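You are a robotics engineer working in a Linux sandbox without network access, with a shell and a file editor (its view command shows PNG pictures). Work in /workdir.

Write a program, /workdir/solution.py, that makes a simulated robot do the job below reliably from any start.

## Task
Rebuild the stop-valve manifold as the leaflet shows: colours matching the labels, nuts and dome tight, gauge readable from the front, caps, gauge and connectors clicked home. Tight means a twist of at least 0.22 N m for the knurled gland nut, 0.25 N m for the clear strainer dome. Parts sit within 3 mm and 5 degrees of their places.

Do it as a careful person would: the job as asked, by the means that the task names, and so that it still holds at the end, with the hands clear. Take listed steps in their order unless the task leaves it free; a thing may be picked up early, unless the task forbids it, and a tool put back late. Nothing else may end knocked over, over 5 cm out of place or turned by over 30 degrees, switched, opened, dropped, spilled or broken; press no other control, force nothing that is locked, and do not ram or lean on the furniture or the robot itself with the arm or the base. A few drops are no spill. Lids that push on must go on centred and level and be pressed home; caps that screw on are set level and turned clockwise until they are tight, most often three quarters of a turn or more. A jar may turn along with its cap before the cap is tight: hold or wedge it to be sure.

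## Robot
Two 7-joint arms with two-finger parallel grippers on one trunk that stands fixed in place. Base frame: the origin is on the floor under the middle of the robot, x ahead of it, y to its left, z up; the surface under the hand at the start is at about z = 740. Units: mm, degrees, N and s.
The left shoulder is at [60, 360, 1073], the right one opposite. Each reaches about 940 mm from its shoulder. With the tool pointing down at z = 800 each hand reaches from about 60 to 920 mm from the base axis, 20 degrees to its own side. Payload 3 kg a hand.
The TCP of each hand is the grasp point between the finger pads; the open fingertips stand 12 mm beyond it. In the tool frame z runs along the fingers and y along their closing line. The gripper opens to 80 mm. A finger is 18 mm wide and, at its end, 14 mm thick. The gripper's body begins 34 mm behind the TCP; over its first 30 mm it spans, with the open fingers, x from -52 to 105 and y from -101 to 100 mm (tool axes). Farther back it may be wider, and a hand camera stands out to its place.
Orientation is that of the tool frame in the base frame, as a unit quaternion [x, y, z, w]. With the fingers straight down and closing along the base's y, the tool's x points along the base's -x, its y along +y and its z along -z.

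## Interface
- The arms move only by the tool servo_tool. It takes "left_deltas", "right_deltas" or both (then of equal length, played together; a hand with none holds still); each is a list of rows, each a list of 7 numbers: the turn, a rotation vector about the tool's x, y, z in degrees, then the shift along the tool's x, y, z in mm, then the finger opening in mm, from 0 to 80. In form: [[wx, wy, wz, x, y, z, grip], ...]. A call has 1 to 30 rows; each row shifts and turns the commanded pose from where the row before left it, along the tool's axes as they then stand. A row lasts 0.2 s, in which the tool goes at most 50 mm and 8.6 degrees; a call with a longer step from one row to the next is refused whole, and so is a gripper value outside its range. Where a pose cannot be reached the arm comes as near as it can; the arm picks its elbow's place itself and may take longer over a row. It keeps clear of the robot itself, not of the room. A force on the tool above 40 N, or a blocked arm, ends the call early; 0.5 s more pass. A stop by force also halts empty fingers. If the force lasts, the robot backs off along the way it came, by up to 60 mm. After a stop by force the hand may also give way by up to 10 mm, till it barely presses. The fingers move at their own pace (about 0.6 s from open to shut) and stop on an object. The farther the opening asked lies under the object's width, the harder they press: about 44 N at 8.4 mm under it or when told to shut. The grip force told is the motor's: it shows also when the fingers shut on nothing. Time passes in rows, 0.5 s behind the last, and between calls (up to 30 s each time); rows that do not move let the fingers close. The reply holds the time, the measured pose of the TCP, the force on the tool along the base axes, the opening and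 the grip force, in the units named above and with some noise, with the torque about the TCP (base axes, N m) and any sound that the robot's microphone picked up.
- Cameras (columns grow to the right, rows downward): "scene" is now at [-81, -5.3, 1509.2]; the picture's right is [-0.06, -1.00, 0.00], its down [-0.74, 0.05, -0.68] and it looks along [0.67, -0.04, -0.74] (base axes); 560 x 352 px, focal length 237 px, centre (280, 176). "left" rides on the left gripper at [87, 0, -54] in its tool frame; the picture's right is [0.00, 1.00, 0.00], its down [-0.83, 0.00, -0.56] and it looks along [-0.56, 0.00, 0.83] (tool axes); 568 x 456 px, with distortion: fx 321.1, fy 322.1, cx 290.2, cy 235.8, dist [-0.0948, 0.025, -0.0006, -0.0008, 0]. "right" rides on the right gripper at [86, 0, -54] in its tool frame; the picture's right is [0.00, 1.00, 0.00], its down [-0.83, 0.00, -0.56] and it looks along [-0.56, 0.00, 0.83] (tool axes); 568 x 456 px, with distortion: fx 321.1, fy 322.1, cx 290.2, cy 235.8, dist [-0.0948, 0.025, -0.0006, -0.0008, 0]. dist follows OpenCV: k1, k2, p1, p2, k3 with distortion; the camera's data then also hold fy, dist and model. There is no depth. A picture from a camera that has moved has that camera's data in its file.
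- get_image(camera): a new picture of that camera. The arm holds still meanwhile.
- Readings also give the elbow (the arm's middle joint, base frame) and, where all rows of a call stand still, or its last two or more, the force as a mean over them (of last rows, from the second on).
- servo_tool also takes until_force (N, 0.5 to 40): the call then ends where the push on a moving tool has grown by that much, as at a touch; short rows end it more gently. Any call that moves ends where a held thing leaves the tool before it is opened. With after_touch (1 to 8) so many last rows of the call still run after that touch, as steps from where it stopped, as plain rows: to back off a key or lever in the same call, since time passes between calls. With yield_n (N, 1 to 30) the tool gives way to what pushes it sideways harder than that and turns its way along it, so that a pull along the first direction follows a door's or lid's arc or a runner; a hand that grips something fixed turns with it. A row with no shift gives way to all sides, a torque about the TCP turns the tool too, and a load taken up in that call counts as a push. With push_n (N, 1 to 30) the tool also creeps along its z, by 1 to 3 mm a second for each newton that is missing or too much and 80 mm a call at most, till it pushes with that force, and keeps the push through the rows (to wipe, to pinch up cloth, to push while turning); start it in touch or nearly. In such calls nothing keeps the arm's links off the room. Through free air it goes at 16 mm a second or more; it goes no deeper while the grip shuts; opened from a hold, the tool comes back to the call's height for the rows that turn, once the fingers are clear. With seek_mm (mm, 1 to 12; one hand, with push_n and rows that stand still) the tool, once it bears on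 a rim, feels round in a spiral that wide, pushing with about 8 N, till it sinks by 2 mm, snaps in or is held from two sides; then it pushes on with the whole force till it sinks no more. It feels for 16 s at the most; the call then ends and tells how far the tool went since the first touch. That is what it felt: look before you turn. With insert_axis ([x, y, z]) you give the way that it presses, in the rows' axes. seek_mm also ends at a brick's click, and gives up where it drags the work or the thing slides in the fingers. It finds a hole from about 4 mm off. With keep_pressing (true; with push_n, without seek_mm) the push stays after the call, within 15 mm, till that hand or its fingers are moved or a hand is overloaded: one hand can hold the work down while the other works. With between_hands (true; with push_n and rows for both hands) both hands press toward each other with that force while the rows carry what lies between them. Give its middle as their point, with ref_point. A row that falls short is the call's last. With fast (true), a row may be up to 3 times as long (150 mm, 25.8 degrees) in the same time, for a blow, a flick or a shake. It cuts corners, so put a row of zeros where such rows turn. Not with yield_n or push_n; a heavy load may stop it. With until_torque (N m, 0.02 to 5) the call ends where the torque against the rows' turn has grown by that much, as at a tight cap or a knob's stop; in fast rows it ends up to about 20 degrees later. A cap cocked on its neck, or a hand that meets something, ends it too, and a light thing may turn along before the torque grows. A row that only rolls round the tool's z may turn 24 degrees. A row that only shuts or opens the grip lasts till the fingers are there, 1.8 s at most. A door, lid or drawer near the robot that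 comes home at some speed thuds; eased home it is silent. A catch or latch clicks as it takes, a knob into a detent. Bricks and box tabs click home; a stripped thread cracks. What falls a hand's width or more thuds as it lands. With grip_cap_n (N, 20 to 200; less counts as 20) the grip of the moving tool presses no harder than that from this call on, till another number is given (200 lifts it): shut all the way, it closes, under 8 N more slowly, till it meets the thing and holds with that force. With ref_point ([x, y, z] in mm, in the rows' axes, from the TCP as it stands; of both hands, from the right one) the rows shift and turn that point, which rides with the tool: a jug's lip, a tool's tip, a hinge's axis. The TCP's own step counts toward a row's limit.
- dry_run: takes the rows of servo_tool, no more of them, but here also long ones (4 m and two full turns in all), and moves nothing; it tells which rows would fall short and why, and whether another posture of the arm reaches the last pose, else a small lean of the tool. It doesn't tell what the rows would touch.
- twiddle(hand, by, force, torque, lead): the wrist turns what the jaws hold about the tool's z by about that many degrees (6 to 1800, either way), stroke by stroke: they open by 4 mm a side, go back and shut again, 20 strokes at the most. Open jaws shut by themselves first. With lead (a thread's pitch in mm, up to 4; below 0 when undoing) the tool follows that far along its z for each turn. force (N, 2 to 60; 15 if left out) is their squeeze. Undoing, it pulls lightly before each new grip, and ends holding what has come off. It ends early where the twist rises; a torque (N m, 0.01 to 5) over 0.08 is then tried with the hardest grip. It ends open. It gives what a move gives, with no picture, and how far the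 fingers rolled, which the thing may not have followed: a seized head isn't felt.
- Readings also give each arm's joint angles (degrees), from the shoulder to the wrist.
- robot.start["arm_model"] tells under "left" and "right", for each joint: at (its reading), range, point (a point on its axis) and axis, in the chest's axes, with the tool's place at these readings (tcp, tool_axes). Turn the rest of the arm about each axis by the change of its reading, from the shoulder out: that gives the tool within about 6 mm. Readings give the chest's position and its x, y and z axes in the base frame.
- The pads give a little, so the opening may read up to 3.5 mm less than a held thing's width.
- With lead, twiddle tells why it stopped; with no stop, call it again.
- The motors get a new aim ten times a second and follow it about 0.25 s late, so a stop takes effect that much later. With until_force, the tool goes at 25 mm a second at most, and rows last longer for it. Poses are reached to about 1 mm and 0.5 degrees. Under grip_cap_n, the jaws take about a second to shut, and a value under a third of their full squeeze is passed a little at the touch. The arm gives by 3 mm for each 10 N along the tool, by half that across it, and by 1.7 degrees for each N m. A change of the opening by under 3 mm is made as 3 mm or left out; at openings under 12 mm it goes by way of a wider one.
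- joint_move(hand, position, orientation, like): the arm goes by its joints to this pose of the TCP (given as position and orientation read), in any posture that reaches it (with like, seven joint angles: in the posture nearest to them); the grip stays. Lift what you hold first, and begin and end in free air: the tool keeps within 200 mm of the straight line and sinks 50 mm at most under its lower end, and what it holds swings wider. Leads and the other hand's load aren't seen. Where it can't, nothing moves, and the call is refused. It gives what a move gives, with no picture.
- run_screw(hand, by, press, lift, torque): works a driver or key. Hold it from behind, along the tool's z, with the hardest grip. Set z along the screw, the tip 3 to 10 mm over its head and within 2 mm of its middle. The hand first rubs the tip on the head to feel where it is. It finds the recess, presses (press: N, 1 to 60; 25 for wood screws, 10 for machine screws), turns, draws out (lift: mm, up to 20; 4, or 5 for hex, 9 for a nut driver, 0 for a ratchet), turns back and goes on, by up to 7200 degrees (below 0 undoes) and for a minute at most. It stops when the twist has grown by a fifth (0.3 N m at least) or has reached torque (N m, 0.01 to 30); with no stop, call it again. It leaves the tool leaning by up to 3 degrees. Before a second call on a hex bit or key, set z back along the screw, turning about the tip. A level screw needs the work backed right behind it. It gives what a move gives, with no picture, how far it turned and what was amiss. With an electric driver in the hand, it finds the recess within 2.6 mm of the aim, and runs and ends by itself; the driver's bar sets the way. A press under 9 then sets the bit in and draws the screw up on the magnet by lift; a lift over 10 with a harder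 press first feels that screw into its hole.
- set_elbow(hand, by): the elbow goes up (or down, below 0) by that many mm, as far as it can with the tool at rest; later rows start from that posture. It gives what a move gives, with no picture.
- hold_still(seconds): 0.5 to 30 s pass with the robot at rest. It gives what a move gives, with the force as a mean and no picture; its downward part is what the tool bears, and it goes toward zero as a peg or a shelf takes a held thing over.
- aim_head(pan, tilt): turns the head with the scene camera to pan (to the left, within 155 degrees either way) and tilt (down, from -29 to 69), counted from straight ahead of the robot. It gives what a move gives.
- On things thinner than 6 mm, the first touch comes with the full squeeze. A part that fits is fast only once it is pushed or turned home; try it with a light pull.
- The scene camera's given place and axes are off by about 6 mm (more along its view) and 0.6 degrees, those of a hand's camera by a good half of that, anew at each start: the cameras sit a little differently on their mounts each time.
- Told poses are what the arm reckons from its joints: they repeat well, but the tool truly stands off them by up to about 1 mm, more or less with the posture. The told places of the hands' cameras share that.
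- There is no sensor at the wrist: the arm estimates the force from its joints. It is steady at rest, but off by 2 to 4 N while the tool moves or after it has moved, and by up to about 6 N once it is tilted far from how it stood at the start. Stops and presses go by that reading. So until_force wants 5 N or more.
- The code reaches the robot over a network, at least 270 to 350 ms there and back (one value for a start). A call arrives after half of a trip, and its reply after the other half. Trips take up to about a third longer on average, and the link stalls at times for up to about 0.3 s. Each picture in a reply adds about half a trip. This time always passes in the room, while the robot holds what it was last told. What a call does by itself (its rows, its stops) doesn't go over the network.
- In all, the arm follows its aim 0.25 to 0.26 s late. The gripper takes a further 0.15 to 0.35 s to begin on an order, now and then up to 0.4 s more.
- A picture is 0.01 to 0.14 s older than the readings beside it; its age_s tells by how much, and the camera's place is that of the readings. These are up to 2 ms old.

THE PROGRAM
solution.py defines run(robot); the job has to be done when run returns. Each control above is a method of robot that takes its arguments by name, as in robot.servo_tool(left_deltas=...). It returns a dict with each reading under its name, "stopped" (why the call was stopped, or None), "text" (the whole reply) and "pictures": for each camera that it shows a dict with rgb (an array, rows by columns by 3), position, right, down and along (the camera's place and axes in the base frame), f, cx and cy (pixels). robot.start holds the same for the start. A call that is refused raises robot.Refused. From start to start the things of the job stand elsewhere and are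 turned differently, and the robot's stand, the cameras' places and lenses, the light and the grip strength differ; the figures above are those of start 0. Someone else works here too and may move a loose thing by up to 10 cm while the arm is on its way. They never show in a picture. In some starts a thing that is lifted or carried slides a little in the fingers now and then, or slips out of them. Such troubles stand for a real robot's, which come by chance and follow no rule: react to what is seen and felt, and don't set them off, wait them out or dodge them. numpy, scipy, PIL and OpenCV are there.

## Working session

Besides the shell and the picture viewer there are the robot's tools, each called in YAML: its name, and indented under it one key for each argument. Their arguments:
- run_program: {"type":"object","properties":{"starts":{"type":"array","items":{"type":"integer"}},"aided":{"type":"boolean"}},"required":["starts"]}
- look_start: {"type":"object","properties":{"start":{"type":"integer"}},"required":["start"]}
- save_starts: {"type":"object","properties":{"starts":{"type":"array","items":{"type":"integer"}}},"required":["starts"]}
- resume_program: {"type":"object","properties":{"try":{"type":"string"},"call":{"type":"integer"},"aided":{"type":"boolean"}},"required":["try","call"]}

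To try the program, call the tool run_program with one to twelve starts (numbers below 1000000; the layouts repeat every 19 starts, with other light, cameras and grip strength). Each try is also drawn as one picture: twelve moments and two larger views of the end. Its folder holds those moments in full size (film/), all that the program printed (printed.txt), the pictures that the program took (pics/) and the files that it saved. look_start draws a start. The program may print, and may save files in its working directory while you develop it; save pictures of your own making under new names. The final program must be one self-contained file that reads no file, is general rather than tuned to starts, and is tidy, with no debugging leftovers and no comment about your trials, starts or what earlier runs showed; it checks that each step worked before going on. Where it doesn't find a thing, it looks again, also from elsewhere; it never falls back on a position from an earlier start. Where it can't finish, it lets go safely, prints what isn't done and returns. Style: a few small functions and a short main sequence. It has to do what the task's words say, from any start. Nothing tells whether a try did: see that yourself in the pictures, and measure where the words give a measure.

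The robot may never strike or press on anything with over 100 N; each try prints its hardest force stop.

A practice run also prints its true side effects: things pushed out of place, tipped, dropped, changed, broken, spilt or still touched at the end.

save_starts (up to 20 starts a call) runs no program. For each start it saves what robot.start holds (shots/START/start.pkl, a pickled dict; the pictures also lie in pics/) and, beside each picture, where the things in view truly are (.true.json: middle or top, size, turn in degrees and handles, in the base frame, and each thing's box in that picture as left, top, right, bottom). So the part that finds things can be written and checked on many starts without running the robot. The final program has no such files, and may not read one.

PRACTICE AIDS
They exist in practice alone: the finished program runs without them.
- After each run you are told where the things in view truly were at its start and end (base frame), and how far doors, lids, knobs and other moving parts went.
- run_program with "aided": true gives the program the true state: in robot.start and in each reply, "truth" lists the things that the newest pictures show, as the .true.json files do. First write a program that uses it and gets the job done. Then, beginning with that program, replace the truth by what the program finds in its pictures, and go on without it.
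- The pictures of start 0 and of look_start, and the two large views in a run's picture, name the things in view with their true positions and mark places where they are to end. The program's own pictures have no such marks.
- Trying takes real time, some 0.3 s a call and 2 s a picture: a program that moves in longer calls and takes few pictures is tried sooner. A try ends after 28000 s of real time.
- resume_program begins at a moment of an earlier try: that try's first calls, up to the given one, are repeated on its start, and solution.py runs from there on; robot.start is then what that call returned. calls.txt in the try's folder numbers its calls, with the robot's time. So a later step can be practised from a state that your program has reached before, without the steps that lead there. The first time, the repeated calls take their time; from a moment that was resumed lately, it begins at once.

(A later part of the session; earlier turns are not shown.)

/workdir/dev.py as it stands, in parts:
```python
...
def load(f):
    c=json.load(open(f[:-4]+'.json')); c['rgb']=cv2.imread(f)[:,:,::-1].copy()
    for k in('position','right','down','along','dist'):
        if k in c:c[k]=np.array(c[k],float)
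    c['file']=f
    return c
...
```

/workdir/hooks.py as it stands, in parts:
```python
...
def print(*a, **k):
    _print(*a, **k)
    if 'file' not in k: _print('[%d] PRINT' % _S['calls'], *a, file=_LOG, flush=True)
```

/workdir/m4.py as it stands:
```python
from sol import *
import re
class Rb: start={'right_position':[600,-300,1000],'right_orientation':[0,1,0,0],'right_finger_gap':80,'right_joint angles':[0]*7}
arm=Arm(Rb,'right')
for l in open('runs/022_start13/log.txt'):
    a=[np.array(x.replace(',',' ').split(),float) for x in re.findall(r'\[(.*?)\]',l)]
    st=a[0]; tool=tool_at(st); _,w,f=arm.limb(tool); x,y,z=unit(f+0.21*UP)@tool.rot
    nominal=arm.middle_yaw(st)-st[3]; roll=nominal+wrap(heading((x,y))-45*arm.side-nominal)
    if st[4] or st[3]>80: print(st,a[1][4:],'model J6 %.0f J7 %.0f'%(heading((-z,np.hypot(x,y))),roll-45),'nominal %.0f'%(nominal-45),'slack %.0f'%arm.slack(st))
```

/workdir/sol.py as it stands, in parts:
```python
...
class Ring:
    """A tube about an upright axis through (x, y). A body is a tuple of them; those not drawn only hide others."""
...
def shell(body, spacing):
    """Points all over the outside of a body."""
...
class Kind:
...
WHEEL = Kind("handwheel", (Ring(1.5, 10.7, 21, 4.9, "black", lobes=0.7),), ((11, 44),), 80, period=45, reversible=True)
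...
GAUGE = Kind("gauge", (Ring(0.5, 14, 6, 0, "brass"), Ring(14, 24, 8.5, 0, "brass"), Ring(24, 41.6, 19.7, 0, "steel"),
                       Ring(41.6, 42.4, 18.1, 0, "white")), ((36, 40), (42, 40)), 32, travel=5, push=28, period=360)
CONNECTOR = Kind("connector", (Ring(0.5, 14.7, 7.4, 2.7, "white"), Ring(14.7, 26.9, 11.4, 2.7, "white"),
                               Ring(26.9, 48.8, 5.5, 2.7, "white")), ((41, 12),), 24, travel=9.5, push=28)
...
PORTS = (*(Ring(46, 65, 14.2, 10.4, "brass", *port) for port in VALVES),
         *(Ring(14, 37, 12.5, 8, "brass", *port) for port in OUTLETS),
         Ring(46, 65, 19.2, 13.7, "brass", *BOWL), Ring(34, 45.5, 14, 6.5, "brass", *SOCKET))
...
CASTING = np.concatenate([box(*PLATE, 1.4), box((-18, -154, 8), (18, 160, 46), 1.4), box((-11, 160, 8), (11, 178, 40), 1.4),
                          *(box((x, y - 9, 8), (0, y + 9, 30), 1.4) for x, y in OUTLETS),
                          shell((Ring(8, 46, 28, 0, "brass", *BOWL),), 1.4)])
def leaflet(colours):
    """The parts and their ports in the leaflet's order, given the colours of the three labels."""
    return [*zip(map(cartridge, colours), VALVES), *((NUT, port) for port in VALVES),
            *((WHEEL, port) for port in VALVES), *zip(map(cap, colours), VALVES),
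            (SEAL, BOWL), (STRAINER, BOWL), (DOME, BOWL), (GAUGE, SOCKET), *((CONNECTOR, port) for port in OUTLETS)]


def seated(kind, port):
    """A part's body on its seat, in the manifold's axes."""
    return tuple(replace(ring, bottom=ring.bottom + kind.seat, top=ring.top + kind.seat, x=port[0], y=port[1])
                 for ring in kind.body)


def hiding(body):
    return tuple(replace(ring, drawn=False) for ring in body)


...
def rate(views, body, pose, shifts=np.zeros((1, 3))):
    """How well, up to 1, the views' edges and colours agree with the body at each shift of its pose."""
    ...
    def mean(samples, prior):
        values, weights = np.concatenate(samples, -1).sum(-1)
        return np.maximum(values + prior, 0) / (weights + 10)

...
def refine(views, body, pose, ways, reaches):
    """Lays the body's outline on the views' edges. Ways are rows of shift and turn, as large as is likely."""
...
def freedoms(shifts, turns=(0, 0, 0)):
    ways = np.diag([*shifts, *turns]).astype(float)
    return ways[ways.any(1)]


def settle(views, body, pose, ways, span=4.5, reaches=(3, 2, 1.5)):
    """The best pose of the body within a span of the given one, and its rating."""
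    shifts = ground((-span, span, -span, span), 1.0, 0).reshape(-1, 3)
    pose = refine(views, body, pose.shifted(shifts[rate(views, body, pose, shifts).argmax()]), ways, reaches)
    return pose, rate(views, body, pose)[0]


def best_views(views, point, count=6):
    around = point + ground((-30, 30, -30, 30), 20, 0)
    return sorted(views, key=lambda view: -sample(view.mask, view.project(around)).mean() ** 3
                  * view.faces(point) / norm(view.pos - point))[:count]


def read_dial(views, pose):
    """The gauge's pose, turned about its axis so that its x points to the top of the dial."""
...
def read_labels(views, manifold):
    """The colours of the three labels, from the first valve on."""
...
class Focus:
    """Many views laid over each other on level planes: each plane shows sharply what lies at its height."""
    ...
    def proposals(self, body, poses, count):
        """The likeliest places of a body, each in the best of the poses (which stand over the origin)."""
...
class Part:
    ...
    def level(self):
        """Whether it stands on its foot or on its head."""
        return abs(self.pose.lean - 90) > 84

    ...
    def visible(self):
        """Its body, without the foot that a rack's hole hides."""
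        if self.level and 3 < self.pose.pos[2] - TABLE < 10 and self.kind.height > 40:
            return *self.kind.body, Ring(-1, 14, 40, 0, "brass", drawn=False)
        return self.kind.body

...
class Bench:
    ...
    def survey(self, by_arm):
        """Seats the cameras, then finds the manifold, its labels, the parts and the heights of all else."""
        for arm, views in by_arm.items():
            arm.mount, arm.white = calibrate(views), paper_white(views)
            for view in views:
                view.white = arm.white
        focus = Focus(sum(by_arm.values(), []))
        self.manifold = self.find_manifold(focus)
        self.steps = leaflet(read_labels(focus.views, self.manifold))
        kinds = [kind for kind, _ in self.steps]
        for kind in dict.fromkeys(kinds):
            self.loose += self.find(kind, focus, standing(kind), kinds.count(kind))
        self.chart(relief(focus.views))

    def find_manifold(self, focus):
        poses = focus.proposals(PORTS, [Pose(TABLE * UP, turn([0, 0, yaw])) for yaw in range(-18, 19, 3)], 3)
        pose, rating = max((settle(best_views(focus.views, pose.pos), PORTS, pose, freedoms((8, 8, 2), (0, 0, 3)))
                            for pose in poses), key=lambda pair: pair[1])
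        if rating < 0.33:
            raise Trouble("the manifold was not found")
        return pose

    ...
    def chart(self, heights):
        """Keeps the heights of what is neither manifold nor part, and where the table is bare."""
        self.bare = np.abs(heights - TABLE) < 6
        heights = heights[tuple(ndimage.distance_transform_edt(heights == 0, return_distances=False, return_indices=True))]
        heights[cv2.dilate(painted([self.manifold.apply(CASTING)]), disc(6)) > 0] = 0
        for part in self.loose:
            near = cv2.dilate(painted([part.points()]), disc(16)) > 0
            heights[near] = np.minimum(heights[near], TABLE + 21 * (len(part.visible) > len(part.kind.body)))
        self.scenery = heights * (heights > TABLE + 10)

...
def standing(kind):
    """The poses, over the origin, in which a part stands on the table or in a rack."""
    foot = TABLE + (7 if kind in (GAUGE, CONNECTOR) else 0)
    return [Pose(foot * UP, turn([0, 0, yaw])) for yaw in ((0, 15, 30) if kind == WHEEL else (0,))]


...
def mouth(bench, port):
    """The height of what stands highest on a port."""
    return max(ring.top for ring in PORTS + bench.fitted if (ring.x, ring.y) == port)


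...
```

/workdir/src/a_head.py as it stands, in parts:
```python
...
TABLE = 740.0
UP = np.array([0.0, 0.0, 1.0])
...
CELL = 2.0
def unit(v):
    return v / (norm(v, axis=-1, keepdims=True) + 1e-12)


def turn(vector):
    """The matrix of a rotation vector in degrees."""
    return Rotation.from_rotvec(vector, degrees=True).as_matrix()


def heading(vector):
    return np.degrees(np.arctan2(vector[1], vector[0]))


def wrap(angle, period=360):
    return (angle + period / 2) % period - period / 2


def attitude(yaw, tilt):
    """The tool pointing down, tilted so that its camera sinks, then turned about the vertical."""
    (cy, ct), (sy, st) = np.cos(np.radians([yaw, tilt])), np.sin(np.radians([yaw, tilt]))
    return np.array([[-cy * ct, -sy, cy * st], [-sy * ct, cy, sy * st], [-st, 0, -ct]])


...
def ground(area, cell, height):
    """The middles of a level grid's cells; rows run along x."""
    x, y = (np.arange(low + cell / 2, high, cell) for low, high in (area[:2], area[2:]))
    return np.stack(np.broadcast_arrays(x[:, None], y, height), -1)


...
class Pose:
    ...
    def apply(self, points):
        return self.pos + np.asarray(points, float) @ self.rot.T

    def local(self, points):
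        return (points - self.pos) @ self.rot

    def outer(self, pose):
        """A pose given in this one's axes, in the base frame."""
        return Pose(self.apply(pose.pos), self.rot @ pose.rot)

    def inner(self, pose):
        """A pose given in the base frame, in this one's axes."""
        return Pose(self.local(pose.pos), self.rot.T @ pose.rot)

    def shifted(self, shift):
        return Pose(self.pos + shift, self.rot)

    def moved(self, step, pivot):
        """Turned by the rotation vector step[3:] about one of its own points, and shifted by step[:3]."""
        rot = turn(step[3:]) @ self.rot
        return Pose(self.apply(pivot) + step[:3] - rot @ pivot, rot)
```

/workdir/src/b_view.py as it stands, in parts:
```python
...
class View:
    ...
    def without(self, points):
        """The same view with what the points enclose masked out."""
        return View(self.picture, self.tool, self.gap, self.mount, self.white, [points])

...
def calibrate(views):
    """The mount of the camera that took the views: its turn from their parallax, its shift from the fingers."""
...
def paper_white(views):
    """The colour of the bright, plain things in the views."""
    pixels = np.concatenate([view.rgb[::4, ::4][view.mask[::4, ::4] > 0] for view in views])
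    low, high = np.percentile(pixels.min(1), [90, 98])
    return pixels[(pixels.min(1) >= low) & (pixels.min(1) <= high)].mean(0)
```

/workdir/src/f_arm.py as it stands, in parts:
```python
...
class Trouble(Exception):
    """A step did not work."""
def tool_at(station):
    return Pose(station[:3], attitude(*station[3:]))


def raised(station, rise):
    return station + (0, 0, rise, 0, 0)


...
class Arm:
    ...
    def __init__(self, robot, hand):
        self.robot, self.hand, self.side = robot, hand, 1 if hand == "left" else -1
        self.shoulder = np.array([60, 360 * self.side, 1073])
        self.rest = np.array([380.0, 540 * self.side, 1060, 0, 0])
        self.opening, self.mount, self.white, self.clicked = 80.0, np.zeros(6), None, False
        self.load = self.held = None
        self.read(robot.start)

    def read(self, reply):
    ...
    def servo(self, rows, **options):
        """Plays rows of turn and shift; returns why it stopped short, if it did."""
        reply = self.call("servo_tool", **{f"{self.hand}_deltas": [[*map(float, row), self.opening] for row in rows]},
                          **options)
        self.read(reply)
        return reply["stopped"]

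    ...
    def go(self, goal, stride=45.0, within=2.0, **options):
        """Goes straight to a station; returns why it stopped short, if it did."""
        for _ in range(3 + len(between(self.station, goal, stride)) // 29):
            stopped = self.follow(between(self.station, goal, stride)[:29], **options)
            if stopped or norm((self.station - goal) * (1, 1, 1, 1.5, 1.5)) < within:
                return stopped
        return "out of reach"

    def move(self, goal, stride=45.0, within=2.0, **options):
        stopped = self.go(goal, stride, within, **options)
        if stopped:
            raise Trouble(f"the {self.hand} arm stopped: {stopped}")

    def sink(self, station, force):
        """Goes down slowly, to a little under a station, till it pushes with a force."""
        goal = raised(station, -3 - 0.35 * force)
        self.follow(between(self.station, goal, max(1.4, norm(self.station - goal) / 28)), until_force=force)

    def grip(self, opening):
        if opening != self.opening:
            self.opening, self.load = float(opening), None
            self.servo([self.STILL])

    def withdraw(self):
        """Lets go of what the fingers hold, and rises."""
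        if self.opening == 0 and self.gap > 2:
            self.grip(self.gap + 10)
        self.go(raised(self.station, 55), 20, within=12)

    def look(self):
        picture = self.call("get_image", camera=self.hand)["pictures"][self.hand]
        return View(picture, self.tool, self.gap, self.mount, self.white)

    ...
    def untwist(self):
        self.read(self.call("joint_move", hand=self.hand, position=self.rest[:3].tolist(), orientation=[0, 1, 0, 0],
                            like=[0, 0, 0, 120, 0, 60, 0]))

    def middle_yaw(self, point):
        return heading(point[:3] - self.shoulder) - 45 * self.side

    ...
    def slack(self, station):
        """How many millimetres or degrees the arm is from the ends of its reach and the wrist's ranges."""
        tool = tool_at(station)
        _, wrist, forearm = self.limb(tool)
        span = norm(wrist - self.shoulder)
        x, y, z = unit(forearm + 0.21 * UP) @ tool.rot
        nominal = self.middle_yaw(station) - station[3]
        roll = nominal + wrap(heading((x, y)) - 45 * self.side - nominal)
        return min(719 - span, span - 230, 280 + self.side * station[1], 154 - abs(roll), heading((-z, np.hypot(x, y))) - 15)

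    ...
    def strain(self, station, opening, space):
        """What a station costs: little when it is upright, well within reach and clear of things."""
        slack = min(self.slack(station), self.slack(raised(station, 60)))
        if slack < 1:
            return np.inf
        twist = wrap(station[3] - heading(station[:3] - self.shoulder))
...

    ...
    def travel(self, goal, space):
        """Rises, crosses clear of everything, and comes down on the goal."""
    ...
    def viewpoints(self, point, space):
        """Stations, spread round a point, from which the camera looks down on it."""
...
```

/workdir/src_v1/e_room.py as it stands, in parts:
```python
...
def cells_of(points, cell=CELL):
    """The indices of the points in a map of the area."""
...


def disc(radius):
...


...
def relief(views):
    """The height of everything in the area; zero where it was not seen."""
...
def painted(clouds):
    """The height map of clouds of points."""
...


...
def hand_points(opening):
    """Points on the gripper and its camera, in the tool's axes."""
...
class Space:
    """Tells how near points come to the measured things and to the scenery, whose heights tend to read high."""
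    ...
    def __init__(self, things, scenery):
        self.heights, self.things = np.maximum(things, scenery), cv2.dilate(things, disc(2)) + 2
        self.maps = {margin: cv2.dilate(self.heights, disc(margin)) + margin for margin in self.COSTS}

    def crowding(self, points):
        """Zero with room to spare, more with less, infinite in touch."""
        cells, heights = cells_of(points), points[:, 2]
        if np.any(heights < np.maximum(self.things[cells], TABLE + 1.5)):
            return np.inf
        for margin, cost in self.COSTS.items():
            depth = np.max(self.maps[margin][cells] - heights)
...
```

```bash
cd /workdir && python3 - <<'X'
import re
p='src/f_arm.py'; s=open(p).read()
s=s.replace("roll = nominal + wrap(heading((x, y)) - 45 * self.side - nominal)","roll = nominal + wrap(-heading((x, y)) - 45 * self.side - nominal)")
open(p,'w').write(s)
p='m4.py'; s=open(p).read()
s=s.replace("wrap(heading((x,y))-45","wrap(-heading((x,y))-45")
open(p,'w').write(s)
p='src/e_room.py'; s=open(p).read()
s=s.replace('''        self.heights, self.things = np.maximum(things, scenery), cv2.dilate(things, disc(2)) + 2
        self.maps = {margin: cv2.dilate(self.heights, disc(margin)) + margin for margin in self.COSTS}

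    def crowding(self, points):
        """Zero with room to spare, more with less, infinite in touch."""
        cells, heights = cells_of(points), points[:, 2]
        if np.any(heights < np.maximum(self.things[cells], TABLE + 1.5)):
            return np.inf
''','''        self.things, self.heights = things, np.maximum(things, scenery)
        self.solid = cv2.dilate(things, disc(2))
        self.maps = {margin: cv2.dilate(self.heights, disc(margin)) + margin for margin in self.COSTS}

    def overlap(self, points, floor=TABLE):
        """How far the points have to rise to be just clear of the measured things and a floor."""
        return np.max(np.maximum(self.solid[cells_of(points)], floor) + 1.5 - points[:, 2])

    def crowding(self, points):
        """Zero with room to spare, more with less, infinite in touch."""
        if self.overlap(points) > 0:
            return np.inf
        cells, heights = cells_of(points), points[:, 2]
''')
open(p,'w').write(s)
p='src/a_head.py'; s=open(p).read()
s=s.replace('''        return Pose(self.apply(pivot) + step[:3] - rot @ pivot, rot)
''','''        return Pose(self.apply(pivot) + step[:3] - rot @ pivot, rot)

    def plumbed(self):
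        """With its axis, which is nearly upright, made wholly so."""
        return Pose(self.pos, turn(np.degrees(np.cross(self.rot[:, 2], UP))) @ self.rot)
''')
open(p,'w').write(s)
X
cat > src/g_plan.py <<'X'


# ---------------------------------------------------------------- loose parts

@dataclass(eq=False)
class Part:
    kind: Kind
    pose: Pose
    lost: bool = False      # it may not be where its pose says
    fast: bool = False      # it has been screwed or pressed home
    misses: int = 0         # searches in a row that came to nothing

    def points(self, spacing=1.4):
        return self.pose.apply(shell(self.kind.body, spacing))

    @property
    def middle(self):
        return self.pose.apply(self.kind.middle)

    @property
    def level(self):
        """Whether it stands on its foot or on its head."""
        return abs(self.pose.lean - 90) > 84

    @property
    def racked(self):
        return self.kind.tall and self.pose.lean < 6 and 3 < self.pose.pos[2] - TABLE < 10

    @property
    def visible(self):
        """Its body, without the foot that a rack's hole hides."""
        return self.kind.body + hiding([Ring(-1, 14, 40, 0, "brass")] * int(self.racked))

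    def observed(self, views, span=4.5, reaches=(3, 2, 1.5), loosely=False):
        """The part as it lies in views, and how well it fits them."""
        turns = (8, 8, 8) if loosely or not self.level else (0, 0, 10 if self.kind == WHEEL else 0)
        pose, rating = settle(views, self.visible, self.pose, freedoms((8, 8, 3), turns), span, reaches)
        if self.kind.reversible and pose.lean > 90:
            pose = pose.moved(np.r_[0, 0, 0, 180 * pose.rot[:, 0]], self.kind.middle)
        return Part(self.kind, read_dial(views, pose) if self.kind == GAUGE and pose.lean < 6 else pose), rating


def standing(kind):
    """The poses, over the origin, in which a part stands on the table or in a rack."""
    foot = TABLE + (7 if kind in (GAUGE, CONNECTOR) else 0)
    return [Pose(foot * UP, turn([0, 0, yaw])) for yaw in ((0, 15, 30) if kind == WHEEL else (0,))]


def fallen(kind):
    """Groups of poses, over the origin, in which a part may rest on the table, the plate, the rack or the casting."""
    groups = [[pose.rot for pose in standing(kind)]] + [[turn([0, 180, 0])]] * (not kind.reversible)
    for lean, first in itertools.product((60, 90) if kind == GAUGE else (90,), (0,) if kind.reversible else (0, 180)):
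        groups.append([turn([0, 0, first + yaw]) @ turn([0, lean, 0]) for yaw in range(0, 180, 20)])
    return [[Pose((TABLE + floor + 0.5 - np.min(shell(kind.body, 6) @ rot[2])) * UP - rot @ kind.middle * (1, 1, 0), rot)
             for rot in rots for floor in (0, 8, 21, 46)] for rots in groups]


# ---------------------------------------------------------------- choosing how to take and set down a part

@dataclass
class Grasp:
    arm: Arm
    yaw: float
    tilt: float
    height: float           # of the pads' middle on the part
    width: float
    wall: float = 0.0       # how far the pads are off the part's axis, along their closing line
    short: float = 0.0      # how far they stop short of it
    lowest: float = 0.0     # the height under which the tool would touch something

    @property
    def opening(self):
        return self.width + 11

    def station(self, part):
        yaw = self.yaw + (not part.level) * np.clip(wrap(heading(part.pose.rot[:, 2]) - self.yaw, 180), -15, 15)
        _, across, along = attitude(yaw, self.tilt).T
        pos = part.pose.apply(self.height * UP) + self.wall * across - self.short * unit(along * (1, 1, 0)) - 3 * along
        return np.r_[pos[:2], max(pos[2], self.lowest), yaw, self.tilt]

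    def held(self, part):
        return tool_at(self.station(part)).inner(part.pose)

    def cover(self, part):
        """How much of the part's length lies between the pads; nothing if the part would meet the palm."""
        held, body = self.held(part), part.kind.body
        heights = np.arange(0, part.kind.height, 0.5)
        gripped = np.any([(heights > ring.bottom) & (heights < ring.top)
                          for ring in body if self.wall or abs(2 * ring.outer - self.width) < 3], 0)
        x, _, z = held.apply(heights[gripped, None] * UP).T
        return np.sum((np.abs(x) < 8) & (np.abs(z - 3) < 8.5)) / 2 * (held.apply(shell(body, 6))[:, 2].min() > -31)


def grasps(arm, part, tilt, space):
    """The ways in which an arm can take a part at a tilt, each with its cost."""
    kind, floor = part.kind, max(TABLE, part.points(6)[:, 2].min() - 1)
    yaws = arm.yaws(part.middle) if part.level else arm.yaws(part.middle, heading(part.pose.rot[:, 2]), 180)
    shorts = (0, 5) if abs(tilt) > 25 and part.level else (0,)
    for yaw, grip, wall, short in itertools.product(yaws, kind.grips, {kind.wall, -kind.wall}, shorts):
        grasp = Grasp(arm, yaw, tilt, *grip, wall, short)
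        station = grasp.station(part)
        if arm.slack(station) > 1:
            grasp.lowest = station[2] + space.overlap(tool_at(station).apply(hand_points(grasp.opening)), floor) + 1
            cover = grasp.cover(part)
            if cover >= 3:
                yield (arm.strain(grasp.station(part), grasp.opening, space) + 6 / cover + short / 3
                       + kind.grips.index(grip)), grasp


def holding(held, foot, yaw):
    """The station that stands a part, held in this pose to the tool, upright on a point."""
    tilt = heading(-held.rot[::-2, 2])
    return np.r_[foot - attitude(yaw, tilt) @ held.pos, yaw, tilt]


def cheapest(options):
    return min(options, key=lambda option: option[0], default=(np.inf, None))


def seating(grasp, kind, held, seat, space):
    """The cheapest yaw at which to bring a held part to its seat, with its cost."""
    arm, foot = grasp.arm, seat.pos + 22 * bool(kind.wall) * UP
    spin = heading(tool_at(holding(held, foot, 0)).outer(held).rot[:, 0])
    yaws = arm.yaws(foot, heading(seat.rot[:, 0]) - spin, kind.period) if kind.period else arm.yaws(foot)
    return cheapest((arm.strain(holding(held, foot, yaw), grasp.opening, space), yaw) for yaw in yaws)


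def restings(grasp, kind, held, spots, space):
    """The stations at which a held part can be let go on the table, each with its cost; upright is cheapest."""
    arm, upright = grasp.arm, holding(held, UP, 0)[4]
    for lean, ease in itertools.product((0, -90, 90, 180), (0, 6, 12)):
        tilt = wrap(upright + lean) - ease * np.sign(wrap(upright + lean))
        heights = attitude(0, tilt)[2]
        depth = -np.min(held.apply(shell(kind.body, 3)) @ heights)
        drop = max(0, 2 - np.min(hand_points(grasp.opening) @ heights) - depth)
        if not -61 < tilt < 41 or drop > 5 or ease and (abs(tilt) < 20 or kind.tall and not lean):
            continue
        for spot in spots:
            for yaw in arm.yaws(spot, period=30):
                aside = attitude(yaw, tilt) @ held.apply(kind.middle) * (1, 1, 0)
                station = np.r_[spot - aside + (depth + drop) * UP, yaw, tilt]
                cost = arm.strain(station, grasp.opening, space) + (abs(lean) + ease + 2 * drop) / 3
                if abs(lean) == 90 and cost < np.inf:
                    cost += arm.strain(np.r_[spot + 28 * UP, yaw, -55 if lean < 0 else 35], grasp.opening, space)
                yield cost, station


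def best_move(bench, part, seat, limit):
    """The cheapest way, under a limit, to bring a part to its seat or first to a clearing: cost, grasp, whether direct."""
    kind, space, spots = part.kind, bench.space(part), bench.clearings(part)
    plain = [Grasp(arm, 0, 0, *kind.grips[0], kind.wall) for arm in bench.arms]
    least = min(12, *(seating(grasp, replace(kind, period=0), grasp.held(Part(kind, seat)), seat, space)[0] for grasp in plain))
    best = limit, None, False
    for tilt in sorted(range(-60, 41, 5), key=abs):
        if abs(tilt) / 12 + least > best[0]:
            break
        direct = part.pose.lean < 6 and (tilt == 0 if kind.screws or kind.wall else -26 < tilt < 21)
        for cost, grasp in sorted((pair for arm in bench.arms for pair in grasps(arm, part, tilt, space)), key=lambda pair: pair[0]):
            if direct and cost + least < best[0]:
                best = cheapest([best, (cost + seating(grasp, kind, grasp.held(part), seat, space)[0], grasp, True)])
            if cost + least + 6 < best[0]:
                detour = cheapest(restings(grasp, kind, grasp.held(part), spots, space))[0] + least + 6
                best = cheapest([best, (cost + detour, grasp, False)])
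    return best


def plan(bench, kind, port):
    """The part to take for a port, how to take it, and whether it can go straight there."""
    limit, chosen = np.inf, None
    for part in bench.loose:
        if part.kind == kind and not (part.lost or part.fast):
            limit, grasp, direct = best_move(bench, part, bench.seat(kind, port), limit)
            chosen = (part, grasp, direct) if grasp else chosen
    return chosen
X
cat > src/h_bench.py <<'X'


# ---------------------------------------------------------------- what is known of the bench

class Bench:
    SEEN = 0.2  # the rating from which a thing counts as seen

    def __init__(self, robot):
        self.arms = Arm(robot, "left"), Arm(robot, "right")
        self.loose, self.fitted, self.scenery = [], (), painted([])
        self.manifold, self.shifted = None, False

    def sweep(self, near=410, far=700):
        """Pictures of the whole bench from above, in two rows by each hand."""
        views = {}
        for arm in self.arms:
            arm.move(raised(arm.station, max(0, 1030 - arm.station[2])), within=8)
            arm.move(arm.rest, within=8)
        for arm in self.arms:
            arm.grip(80)
            views[arm] = []
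            for x, y in [(near, y) for y in range(350, -1, -70)] + [(far, y) for y in range(0, 351, 70)]:
                arm.move(np.array([x, arm.side * y, 1030, 0, 0]), within=4)
                views[arm].append(arm.look())
            arm.move(arm.rest, within=8)
        return views

    def survey(self, by_arm):
        """Seats the cameras, then finds the manifold, its labels, the parts and the heights of all else."""
        for arm, views in by_arm.items():
            arm.mount, arm.white = calibrate(views), paper_white(views)
            for view in views:
                view.white = arm.white
        focus = Focus(sum(by_arm.values(), []))
        self.find_manifold(focus)
        self.steps = leaflet(read_labels(focus.views, self.manifold))
        kinds = [kind for kind, _ in self.steps]
        for kind in dict.fromkeys(kinds):
            found = self.find(kind, focus, [standing(kind)], kinds.count(kind))
            self.loose += found + [Part(kind, self.manifold, lost=True) for _ in range(kinds.count(kind) - len(found))]
        self.chart(relief(focus.views))

    def chart(self, heights):
        """Keeps the heights of what is neither manifold nor part, and where the table is bare."""
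        self.bare = np.abs(heights - TABLE) < 6
        heights = heights[tuple(ndimage.distance_transform_edt(heights == 0, return_distances=False, return_indices=True))]
        heights[cv2.dilate(painted([self.manifold.apply(CASTING)]), disc(6)) > 0] = 0
        for part in self.known():
            near = cv2.dilate(painted([part.points()]), disc(16)) > 0
            heights[near] = np.minimum(heights[near], TABLE + 21 * part.racked)
        self.scenery = heights * (heights > TABLE + 10)

    def known(self):
        return [part for part in self.loose if not part.lost]

    def space(self, without=None):
        clouds = [self.manifold.apply(points) for points in (CASTING, shell(PORTS + self.fitted, 1.4))]
        return Space(painted(clouds + [part.points() for part in self.known() if part is not without]), self.scenery)

    def clearings(self, part):
        """Three spots of bare table within both arms' reach, the roomiest first."""
        room = CELL * ndimage.distance_transform_edt(self.space(part).heights == 0)
        firm = ndimage.uniform_filter(self.bare.astype(float), 25) > 0.9
        spots = ground((360, 560, -160, 160), 20, TABLE).reshape(-1, 3)
        worth = np.minimum(room[cells_of(spots)], 100) * firm[cells_of(spots)] - norm(spots - part.middle, axis=1) / 30
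        chosen = []
        for spot in spots[np.argsort(-worth)[:np.sum(worth > 0.5 * worth.max())]]:
            chosen += [spot] * all(norm(spot - other) >= 80 for other in chosen)
        return chosen[:3]

    def park(self, but=None):
        for arm in self.arms:
            if arm is not but and norm(arm.station - arm.rest) > 10:
                arm.travel(arm.rest, self.space())

    # ------------------------------------------------------------ the manifold

    def seat(self, kind, port):
        return self.manifold.outer(Pose(np.array([*port, kind.seat])))

    def rise(self, part, port):
        """How far a part sits above its seat; infinite if it is not on the port."""
        offset = self.seat(part.kind, port).local(part.pose.pos)
        return offset[2] if norm(offset[:2]) < 5 and part.pose.lean < 6 else np.inf

    def mouth(self, port):
        """The height of what stands highest on a port."""
        return max(ring.top for ring in PORTS + self.fitted if (ring.x, ring.y) == port)

    def find_manifold(self, focus):
        body, ways = PORTS + self.fitted, freedoms((8, 8, 2), (0, 0, 3))
        poses = focus.proposals(body, [Pose(TABLE * UP, turn([0, 0, yaw])) for yaw in range(-24, 25, 3)], 3)
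        pose, rating = max((settle(best_views(focus.views, pose.pos), body, pose, ways) for pose in poses),
                           key=lambda pair: pair[1])
        if rating < 1.5 * self.SEEN:
            raise Trouble("the manifold was not found")
        self.manifold, self.shifted = pose, False

    def sight(self, port, views, cover=()):
        """Corrects the manifold's pose from near views of a port; returns whether it was seen."""
        body = tuple(replace(ring, drawn=ring.drawn and np.hypot(ring.x - port[0], ring.y - port[1]) < 100)
                     for ring in PORTS + self.fitted) + hiding(cover)
        pose, rating = settle(views, body, self.manifold, freedoms((5, 5, 2 * (len(views) > 1)), (0, 0, 0.7)), 6.5)
        if rating > self.SEEN:
            self.manifold = pose
        return rating > self.SEEN

    def seen_on(self, kind, port, views):
        """The pose in which views show a part on its port, or None."""
        body, rises = seated(kind, port), np.arange(-3, 25, 0.5)
        self.sight(port, views, body)
        ratings = rate(views, body + hiding(PORTS + self.fitted), self.manifold, rises[:, None] * UP)
        return self.seat(kind, port).shifted(rises[ratings.argmax()] * UP) if ratings.max() > 1.4 * self.SEEN else None

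    # ------------------------------------------------------------ finding parts

    def find(self, kind, focus, groups, count):
        """Up to so many parts of a kind that rest on something and are not within a known thing."""
        found, space = [], self.space()
        for poses in groups:
            for pose in focus.proposals(Part(kind, poses[0]).visible, poses, count + (7 if len(groups) == 1 else 3)):
                part = Part(kind, pose)
                part, rating = part.observed(best_views(focus.views, part.middle), reaches=(5, 3, 2, 1.5))
                points = part.points()
                heights, cells = points[:, 2], cells_of(points)
                buried = np.mean((heights < np.maximum(space.things[cells], TABLE) - 4)[heights < part.middle[2]])
                if rating > self.SEEN and buried < 0.4 and np.min(heights - np.maximum(space.heights[cells], TABLE)) < 12:
                    found.append((rating, part))
        return [part for _, part in sorted(found, key=lambda pair: -pair[0])[:count]]

    def look_round(self, point):
        """Views of a point from several sides."""
        space, views = self.space(), []
        arm = max(self.arms, key=lambda arm: (len(arm.viewpoints(point, space)), arm.side * point[1]))
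        self.park(arm)
        for station in arm.viewpoints(point, space):
            arm.travel(station, space)
            arm.grip(80)
            views.append(arm.look())
        return views

    def find_near(self, kind, port, point):
        """The pose of a part that lies round a point or on its port there, or None."""
        views = self.look_round(np.r_[point[:2], TABLE + 15])
        if len(views) < 2:
            return None
        pose = self.seen_on(kind, port, views) if norm((self.seat(kind, port).pos - point)[:2]) < 60 else None
        area = np.repeat(np.round(point[:2]), 2) + (-160, 160, -160, 160)
        return pose or next((part.pose for part in self.find(kind, Focus(views, area), fallen(kind), 1)), None)

    def search(self, part, port):
        """Looks for a lost part round where it was last, then all over the bench."""
        part.misses += 1
        pose = self.find_near(part.kind, port, part.middle)
        if not pose:
            self.park()
            for guess in self.find(part.kind, Focus(sum(self.sweep().values(), [])), fallen(part.kind), 1):
                pose = self.find_near(part.kind, port, guess.middle) or guess.pose
        if pose:
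            part.pose, part.lost, part.misses = pose, False, 0
X
cat > src/i_job.py <<'X'


# ---------------------------------------------------------------- handling a part

def pick(bench, part, grasp):
    """Comes down on a part, checking its place on the way, and takes it."""
    arm, space, views = grasp.arm, bench.space(), []
    bench.park(arm)
    part.lost = True
    arm.travel(raised(grasp.station(part), 110), space)
    arm.grip(grasp.opening)
    for rise in (110, 42, 0):
        if views:
            arm.move(raised(grasp.station(part), rise), 12 if rise else 4, until_force=9)
        views.append(arm.look())
        seen, _ = part.observed(views, 6.5 if rise > 100 else 1.5)
        if rate(views[-1:], seen.visible, seen.pose)[0] > bench.SEEN:
            part.pose = seen.pose
        elif rise:
            raise Trouble("it is not where it was seen")
    arm.grip(0)
    if abs(arm.gap + 1.1 - grasp.width) > 2.5:
        arm.grip(grasp.opening)
        raise Trouble("the fingers missed it")
    held = arm.tool.inner(part.pose)
    arm.load, arm.grasp = part, grasp
    arm.held = held.shifted((0, -grasp.wall - held.apply(grasp.height * UP)[1], 0))


def in_hand(kind, held, view):
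    """The pose of a held part to the tool, corrected if the view shows that it has slid."""
    pose, slides = view.tool.outer(held), np.arange(-12, 3.1, 0.5)[:, None] * UP
    x, y, z = view.tool.rot.T
    ways = np.array([np.r_[3 * x, 0, 0, 0], np.r_[3 * z, 0, 0, 0], np.r_[0, 0, 0, 4 * y]])
    slid = refine([view], kind.body, pose.shifted(slides[rate([view], kind.body, pose, slides).argmax()]), ways, (5, 3, 2))
    better = rate([view], kind.body, slid)[0] > max(Bench.SEEN, 1.25 * rate([view], kind.body, pose)[0])
    return view.tool.inner(slid) if better else held


def set_down(bench, arm):
    """Puts the held part on a clearing, upright if the wrist can do that."""
    part, space = arm.load, bench.space()
    _, station = cheapest(restings(arm.grasp, part.kind, arm.held, bench.clearings(part), space))
    if station is None:
        raise Trouble("there is no room to put it down")
    arm.travel(raised(station, 20), space)
    arm.go(raised(station, -1), 1.5, until_force=6)
    arm.withdraw()
    if part.pose.lean < 4:
        part.pose, part.lost = Pose(np.r_[part.pose.pos[:2], TABLE], part.pose.plumbed().rot), False


def line_up(bench, arm, port):
    """Brings the held part just over its port by sight. Returns the station that would seat it."""
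    kind, space = arm.load.kind, bench.space()
    clear = bench.mouth(port) - kind.seat
    _, yaw = seating(arm.grasp, kind, arm.held, bench.seat(kind, port), space)
    if yaw is None:
        raise Trouble("the hand cannot bring it to its port")
    station = holding(arm.held, bench.seat(kind, port).pos, yaw)
    arm.travel(raised(station, clear + 70), space)
    views = [arm.look()]
    arm.move(raised(station, clear + 28), 20, until_force=12)
    views.append(arm.look())
    arm.held = in_hand(kind, arm.held, views[-1])
    if not bench.sight(port, [view.without(view.tool.outer(arm.held).apply(shell(kind.body, 6))) for view in views]):
        bench.shifted = True
        raise Trouble("the manifold is not where it was seen")
    seat = bench.seat(kind, port)
    spin = heading(tool_at(station).outer(arm.held).rot[:, 0]) - heading(seat.rot[:, 0])
    station = holding(arm.held, seat.pos, yaw - (wrap(spin, kind.period) if kind.period else 0))
    for rise in (14, 5):
        arm.move(raised(station, clear + rise), 6)
    return station


def insert(bench, arm, port):
    """Lowers the held part into its port, feeling for the hole where it meets the rim, and presses it if need be."""
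    kind = arm.load.kind
    for _ in range(2):
        station = line_up(bench, arm, port)
        arm.clicked = False
        arm.sink(station, 6)
        for first in (True, False):
            if arm.station[2] - station[2] > kind.travel + 2.5 or kind.wall and first:
                arm.servo([arm.STILL] * 5, push_n=10, seek_mm=4, insert_axis=(-arm.tool.rot[2]).tolist())
        if arm.station[2] - station[2] < kind.travel + 3.5 or arm.clicked:
            if kind.push and not (kind.wall or arm.clicked):
                arm.sink(np.r_[arm.station[:2], station[2:]], kind.push)
            return
    raise Trouble("it does not go into its port")


def screw(bench, arm, kind, port):
    """Turns a nut or the dome on, stroke by stroke, till it is tight."""
    height, width = kind.grips[0]
    point = bench.seat(kind, port).pos + (height + 4.5) * UP
    start = np.r_[point, arm.middle_yaw(point) + 120, 0]
    turned = stops = 0
    while turned < 1700 and stops < (2 if turned > 1000 else 4):
        arm.grip(width + 10)
        arm.roll(start[3])
        arm.move(start, 6, within=1.2)
        arm.grip(0)
        if abs(arm.gap + 1.1 - width) > 2.5:
            raise Trouble("the fingers do not hold it")
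        stops = stops + 1 if arm.roll(start[3] - 240, lead=2, until_torque=0.4) else 0
        turned += start[3] - arm.station[3]


def press(bench, arm, kind, port):
    """Presses a part home from above: the ring with parted fingers, all else with shut ones."""
    opening, space = max(0, 2 * kind.wall - 1.5), bench.space()
    top = bench.seat(kind, port).pos + (kind.height + 12) * UP
    stations = [np.r_[top, yaw, 0] for yaw in arm.yaws(top)]
    _, station = cheapest((arm.strain(s, opening, space) + abs(s[3] - arm.station[3]) / 200, s) for s in stations)
    arm.travel(raised(station, kind.travel + 20), space)
    arm.grip(opening)
    arm.move(raised(station, kind.travel + 8), 6)
    arm.sink(station, kind.push + 4)


def secure(bench, arm, part, port):
    """Makes a part fast that sits on its port, lets go and looks where it is."""
    kind = part.kind
    if kind.screws:
        screw(bench, arm, kind, port)
    elif kind.push and not arm.clicked:
        arm.withdraw()
        press(bench, arm, kind, port)
    arm.withdraw()
    pose = bench.seen_on(kind, port, [arm.look()])
    part.fast = kind.screws or bool(kind.push) and (arm.clicked or bool(pose))
    part.pose, part.lost = pose or bench.seat(kind, port), not (pose or part.fast)


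def secure_again(bench, part, port):
    """Comes down on a part that sits on its port but is not home, and makes it fast."""
    height, width = part.kind.grips[0]
    point = bench.seat(part.kind, port).pos + (height + 40) * UP
    arm = max(bench.arms, key=lambda arm: arm.slack(np.r_[point, arm.middle_yaw(point), 0]))
    bench.park(arm)
    arm.travel(np.r_[point, arm.middle_yaw(point), 0], bench.space())
    arm.grip(width + 10)
    arm.clicked, part.lost = False, not part.fast
    secure(bench, arm, part, port)


# ---------------------------------------------------------------- the job

def free_hands(bench):
    """Puts down what a hand still holds after a trouble, and brings the arms back into a good posture."""
    for arm in bench.arms:
        if arm.load:
            set_down(bench, arm)
        if arm.station[2] < TABLE + 130:
            arm.withdraw()
        if arm.twisted:
            bench.park()
            arm.untwist()


def take_stock(bench, kind, port):
    """Looks again for the manifold if it has moved, and for the lost parts of a kind."""
    if bench.shifted:
        bench.park()
        bench.find_manifold(Focus(sum(bench.sweep().values(), [])))
    for part in bench.loose:
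        if part.kind == kind and part.lost and part.misses < 2:
            bench.search(part, port)


def advance(bench, kind, port):
    """Makes one move toward filling a port. Returns the part once it is home."""
    for part in bench.known():
        if part.kind == kind and bench.rise(part, port) < (np.inf if part.fast else kind.travel + 3):
            if bench.rise(part, port) < 3 and (part.fast or not kind.travel):
                return part
            return secure_again(bench, part, port)
    chosen = plan(bench, kind, port)
    if not chosen:
        raise Trouble("none is within a hand's reach")
    part, grasp, direct = chosen
    pick(bench, part, grasp)
    if not direct:
        return set_down(bench, grasp.arm)
    insert(bench, grasp.arm, port)
    return secure(bench, grasp.arm, part, port)


def fit(bench, kind, port):
    """Does one step of the leaflet, recovering from troubles; returns whether its part is home."""
    for _ in range(14):
        try:
            free_hands(bench)
            take_stock(bench, kind, port)
            part = advance(bench, kind, port)
        except Trouble as trouble:
            print(f"{kind.name}: {trouble}")
            continue
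        if part:
            bench.loose.remove(part)
            bench.fitted += seated(kind, port)
            return True
    return False


def get_bearings(bench):
    """Surveys the bench, from other places too if need be; returns whether the manifold was found."""
    for rows in ((410, 700), (470, 650)):
        try:
            bench.survey(bench.sweep(*rows))
            return True
        except Trouble as trouble:
            print(trouble)
    return False


def stand_clear(bench):
    for _ in range(3):
        try:
            free_hands(bench)
            return bench.park()
        except Trouble as trouble:
            print(trouble)


def run(robot):
    bench = Bench(robot)
    if not get_bearings(bench):
        print("Not done: the whole job")
        return
    unfinished = set()
    for kind, port in bench.steps:
        if port in unfinished or not fit(bench, kind, port):
            unfinished.add(port)
            print(f"Not done: {kind.name}")
    stand_clear(bench)
X
python3 - <<'X'
p='/workdir/src/f_arm.py'; s=open(p).read()
s=s.replace("self.load = self.held = None","self.load = self.grasp = self.held = None")
s=s.replace('''    def grip(self, opening):''','''    def roll(self, yaw, lead=0.0, **options):
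        """Turns the upright tool about its own axis to a yaw, following a thread's lead."""
        angle = self.station[3] - yaw
        count = int(abs(angle) / 22.5) + 1
        return self.servo([np.array([0, 0, 1, 0, 0, lead / 360]) * angle / count] * count, **options)

    def grip(self, opening):''')
open(p,'w').write(s)
X
python3 build.py && python3 m4.py; cat e3.py | head -60; ls e*.py
```

```text
[ 650. -194.  960.   15.   -1.] [-4. 52.  3.] model J6 54 J7 1 nominal 1 slack 39
[651. -62. 960.  -8.  -1.] [-3. 56. 37.] model J6 58 J7 34 nominal 35 slack 43
[582. 167. 960.  90.   0.] [-19.  67. -36.] model J6 66 J7 -45 nominal -45 slack 51
[ 651. -194.  960.   15.   -1.] [-4. 52.  3.] model J6 55 J7 1 nominal 1 slack 40
[429. -72. 960.  13. -19.] [ 6. 65. 19.] model J6 68 J7 17 nominal 25 slack 53
[431. -74. 960.  83. -19.] [-16.  62. -32.] model J6 65 J7 -32 nominal -45 slack 50
[433. -72. 960. 153. -19.] [-27.  36. -90.] model J6 40 J7 -85 nominal -115 slack 25
[431. -70. 960. 223. -19.] [   6.   15. -190.] model J6 20 J7 -191 nominal -185 slack 5
[ 747. -217.  960.  105.    5.] [ -5.  60. -91.] model J6 62 J7 -98 nominal -93 slack 47
[651.   1. 960. 104.   5.] [ -7.  56. -69.] model J6 58 J7 -77 nominal -73 slack 43
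[710. -52. 960.   0.  -6.] [ 2. 71. 24.] model J6 72 J7 24 nominal 25 slack 57
[734. -88. 960.  69.  -6.] [-11.  71. -41.] model J6 71 J7 -44 nominal -47 slack 56
[ 748. -103.  960.  135.    5.] [ -12.   68. -109.] model J6 69 J7 -118 nominal -115 slack 54
def run(robot):
    robot = R(robot); arm = Arm(robot, 'left'); arm.opening = 50.0
    def tr():
        r = robot.get_image(camera='left')
        print('   truth', [(t['name'][-3:], *map(int, t['centre']), t.get('yaw')) for t in r.get('truth', []) if t['name'].split()[-1] in ('nut', 'manifold', 'cartridge') and abs(t['centre'][0] - 651) < 40])
    def tz():
        return np.mean([robot.hold_still(seconds=0.5)['left_ft_torque'][2] for _ in range(4)])
    robot.quiet = True
    tr()
    for cap in (20, 20, 25, 30, 40, 60, 200):
        arm.opening = 50.0
        arm.go(np.r_[650.5, 39, 810, -30, 0])
        arm.servo([[0, 0, 3, 0, 0, 0]] * 2)
        base = tz()
        arm.opening = 0.0
        arm.servo([arm.STILL] * 2, grip_cap_n=cap)
        arm.servo([[0, 0, 3, 0, 0, 0]] * 8)
        r = robot.last
        print(cap, 'grip', r['left_grip_force'], 'base %.2f loaded %.2f' % (base, tz()), 'yaw %.1f' % arm.station[3], r['left_force'], [l for l in r['text'].split('\n') if 'heard' in l])
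        arm.grip(50)
        print('   open %.2f' % tz(), end='')
        tr()
e1.py
e2.py
e3.py
e4.py
e5.py
e6.py
e7.py
exphead.py
```

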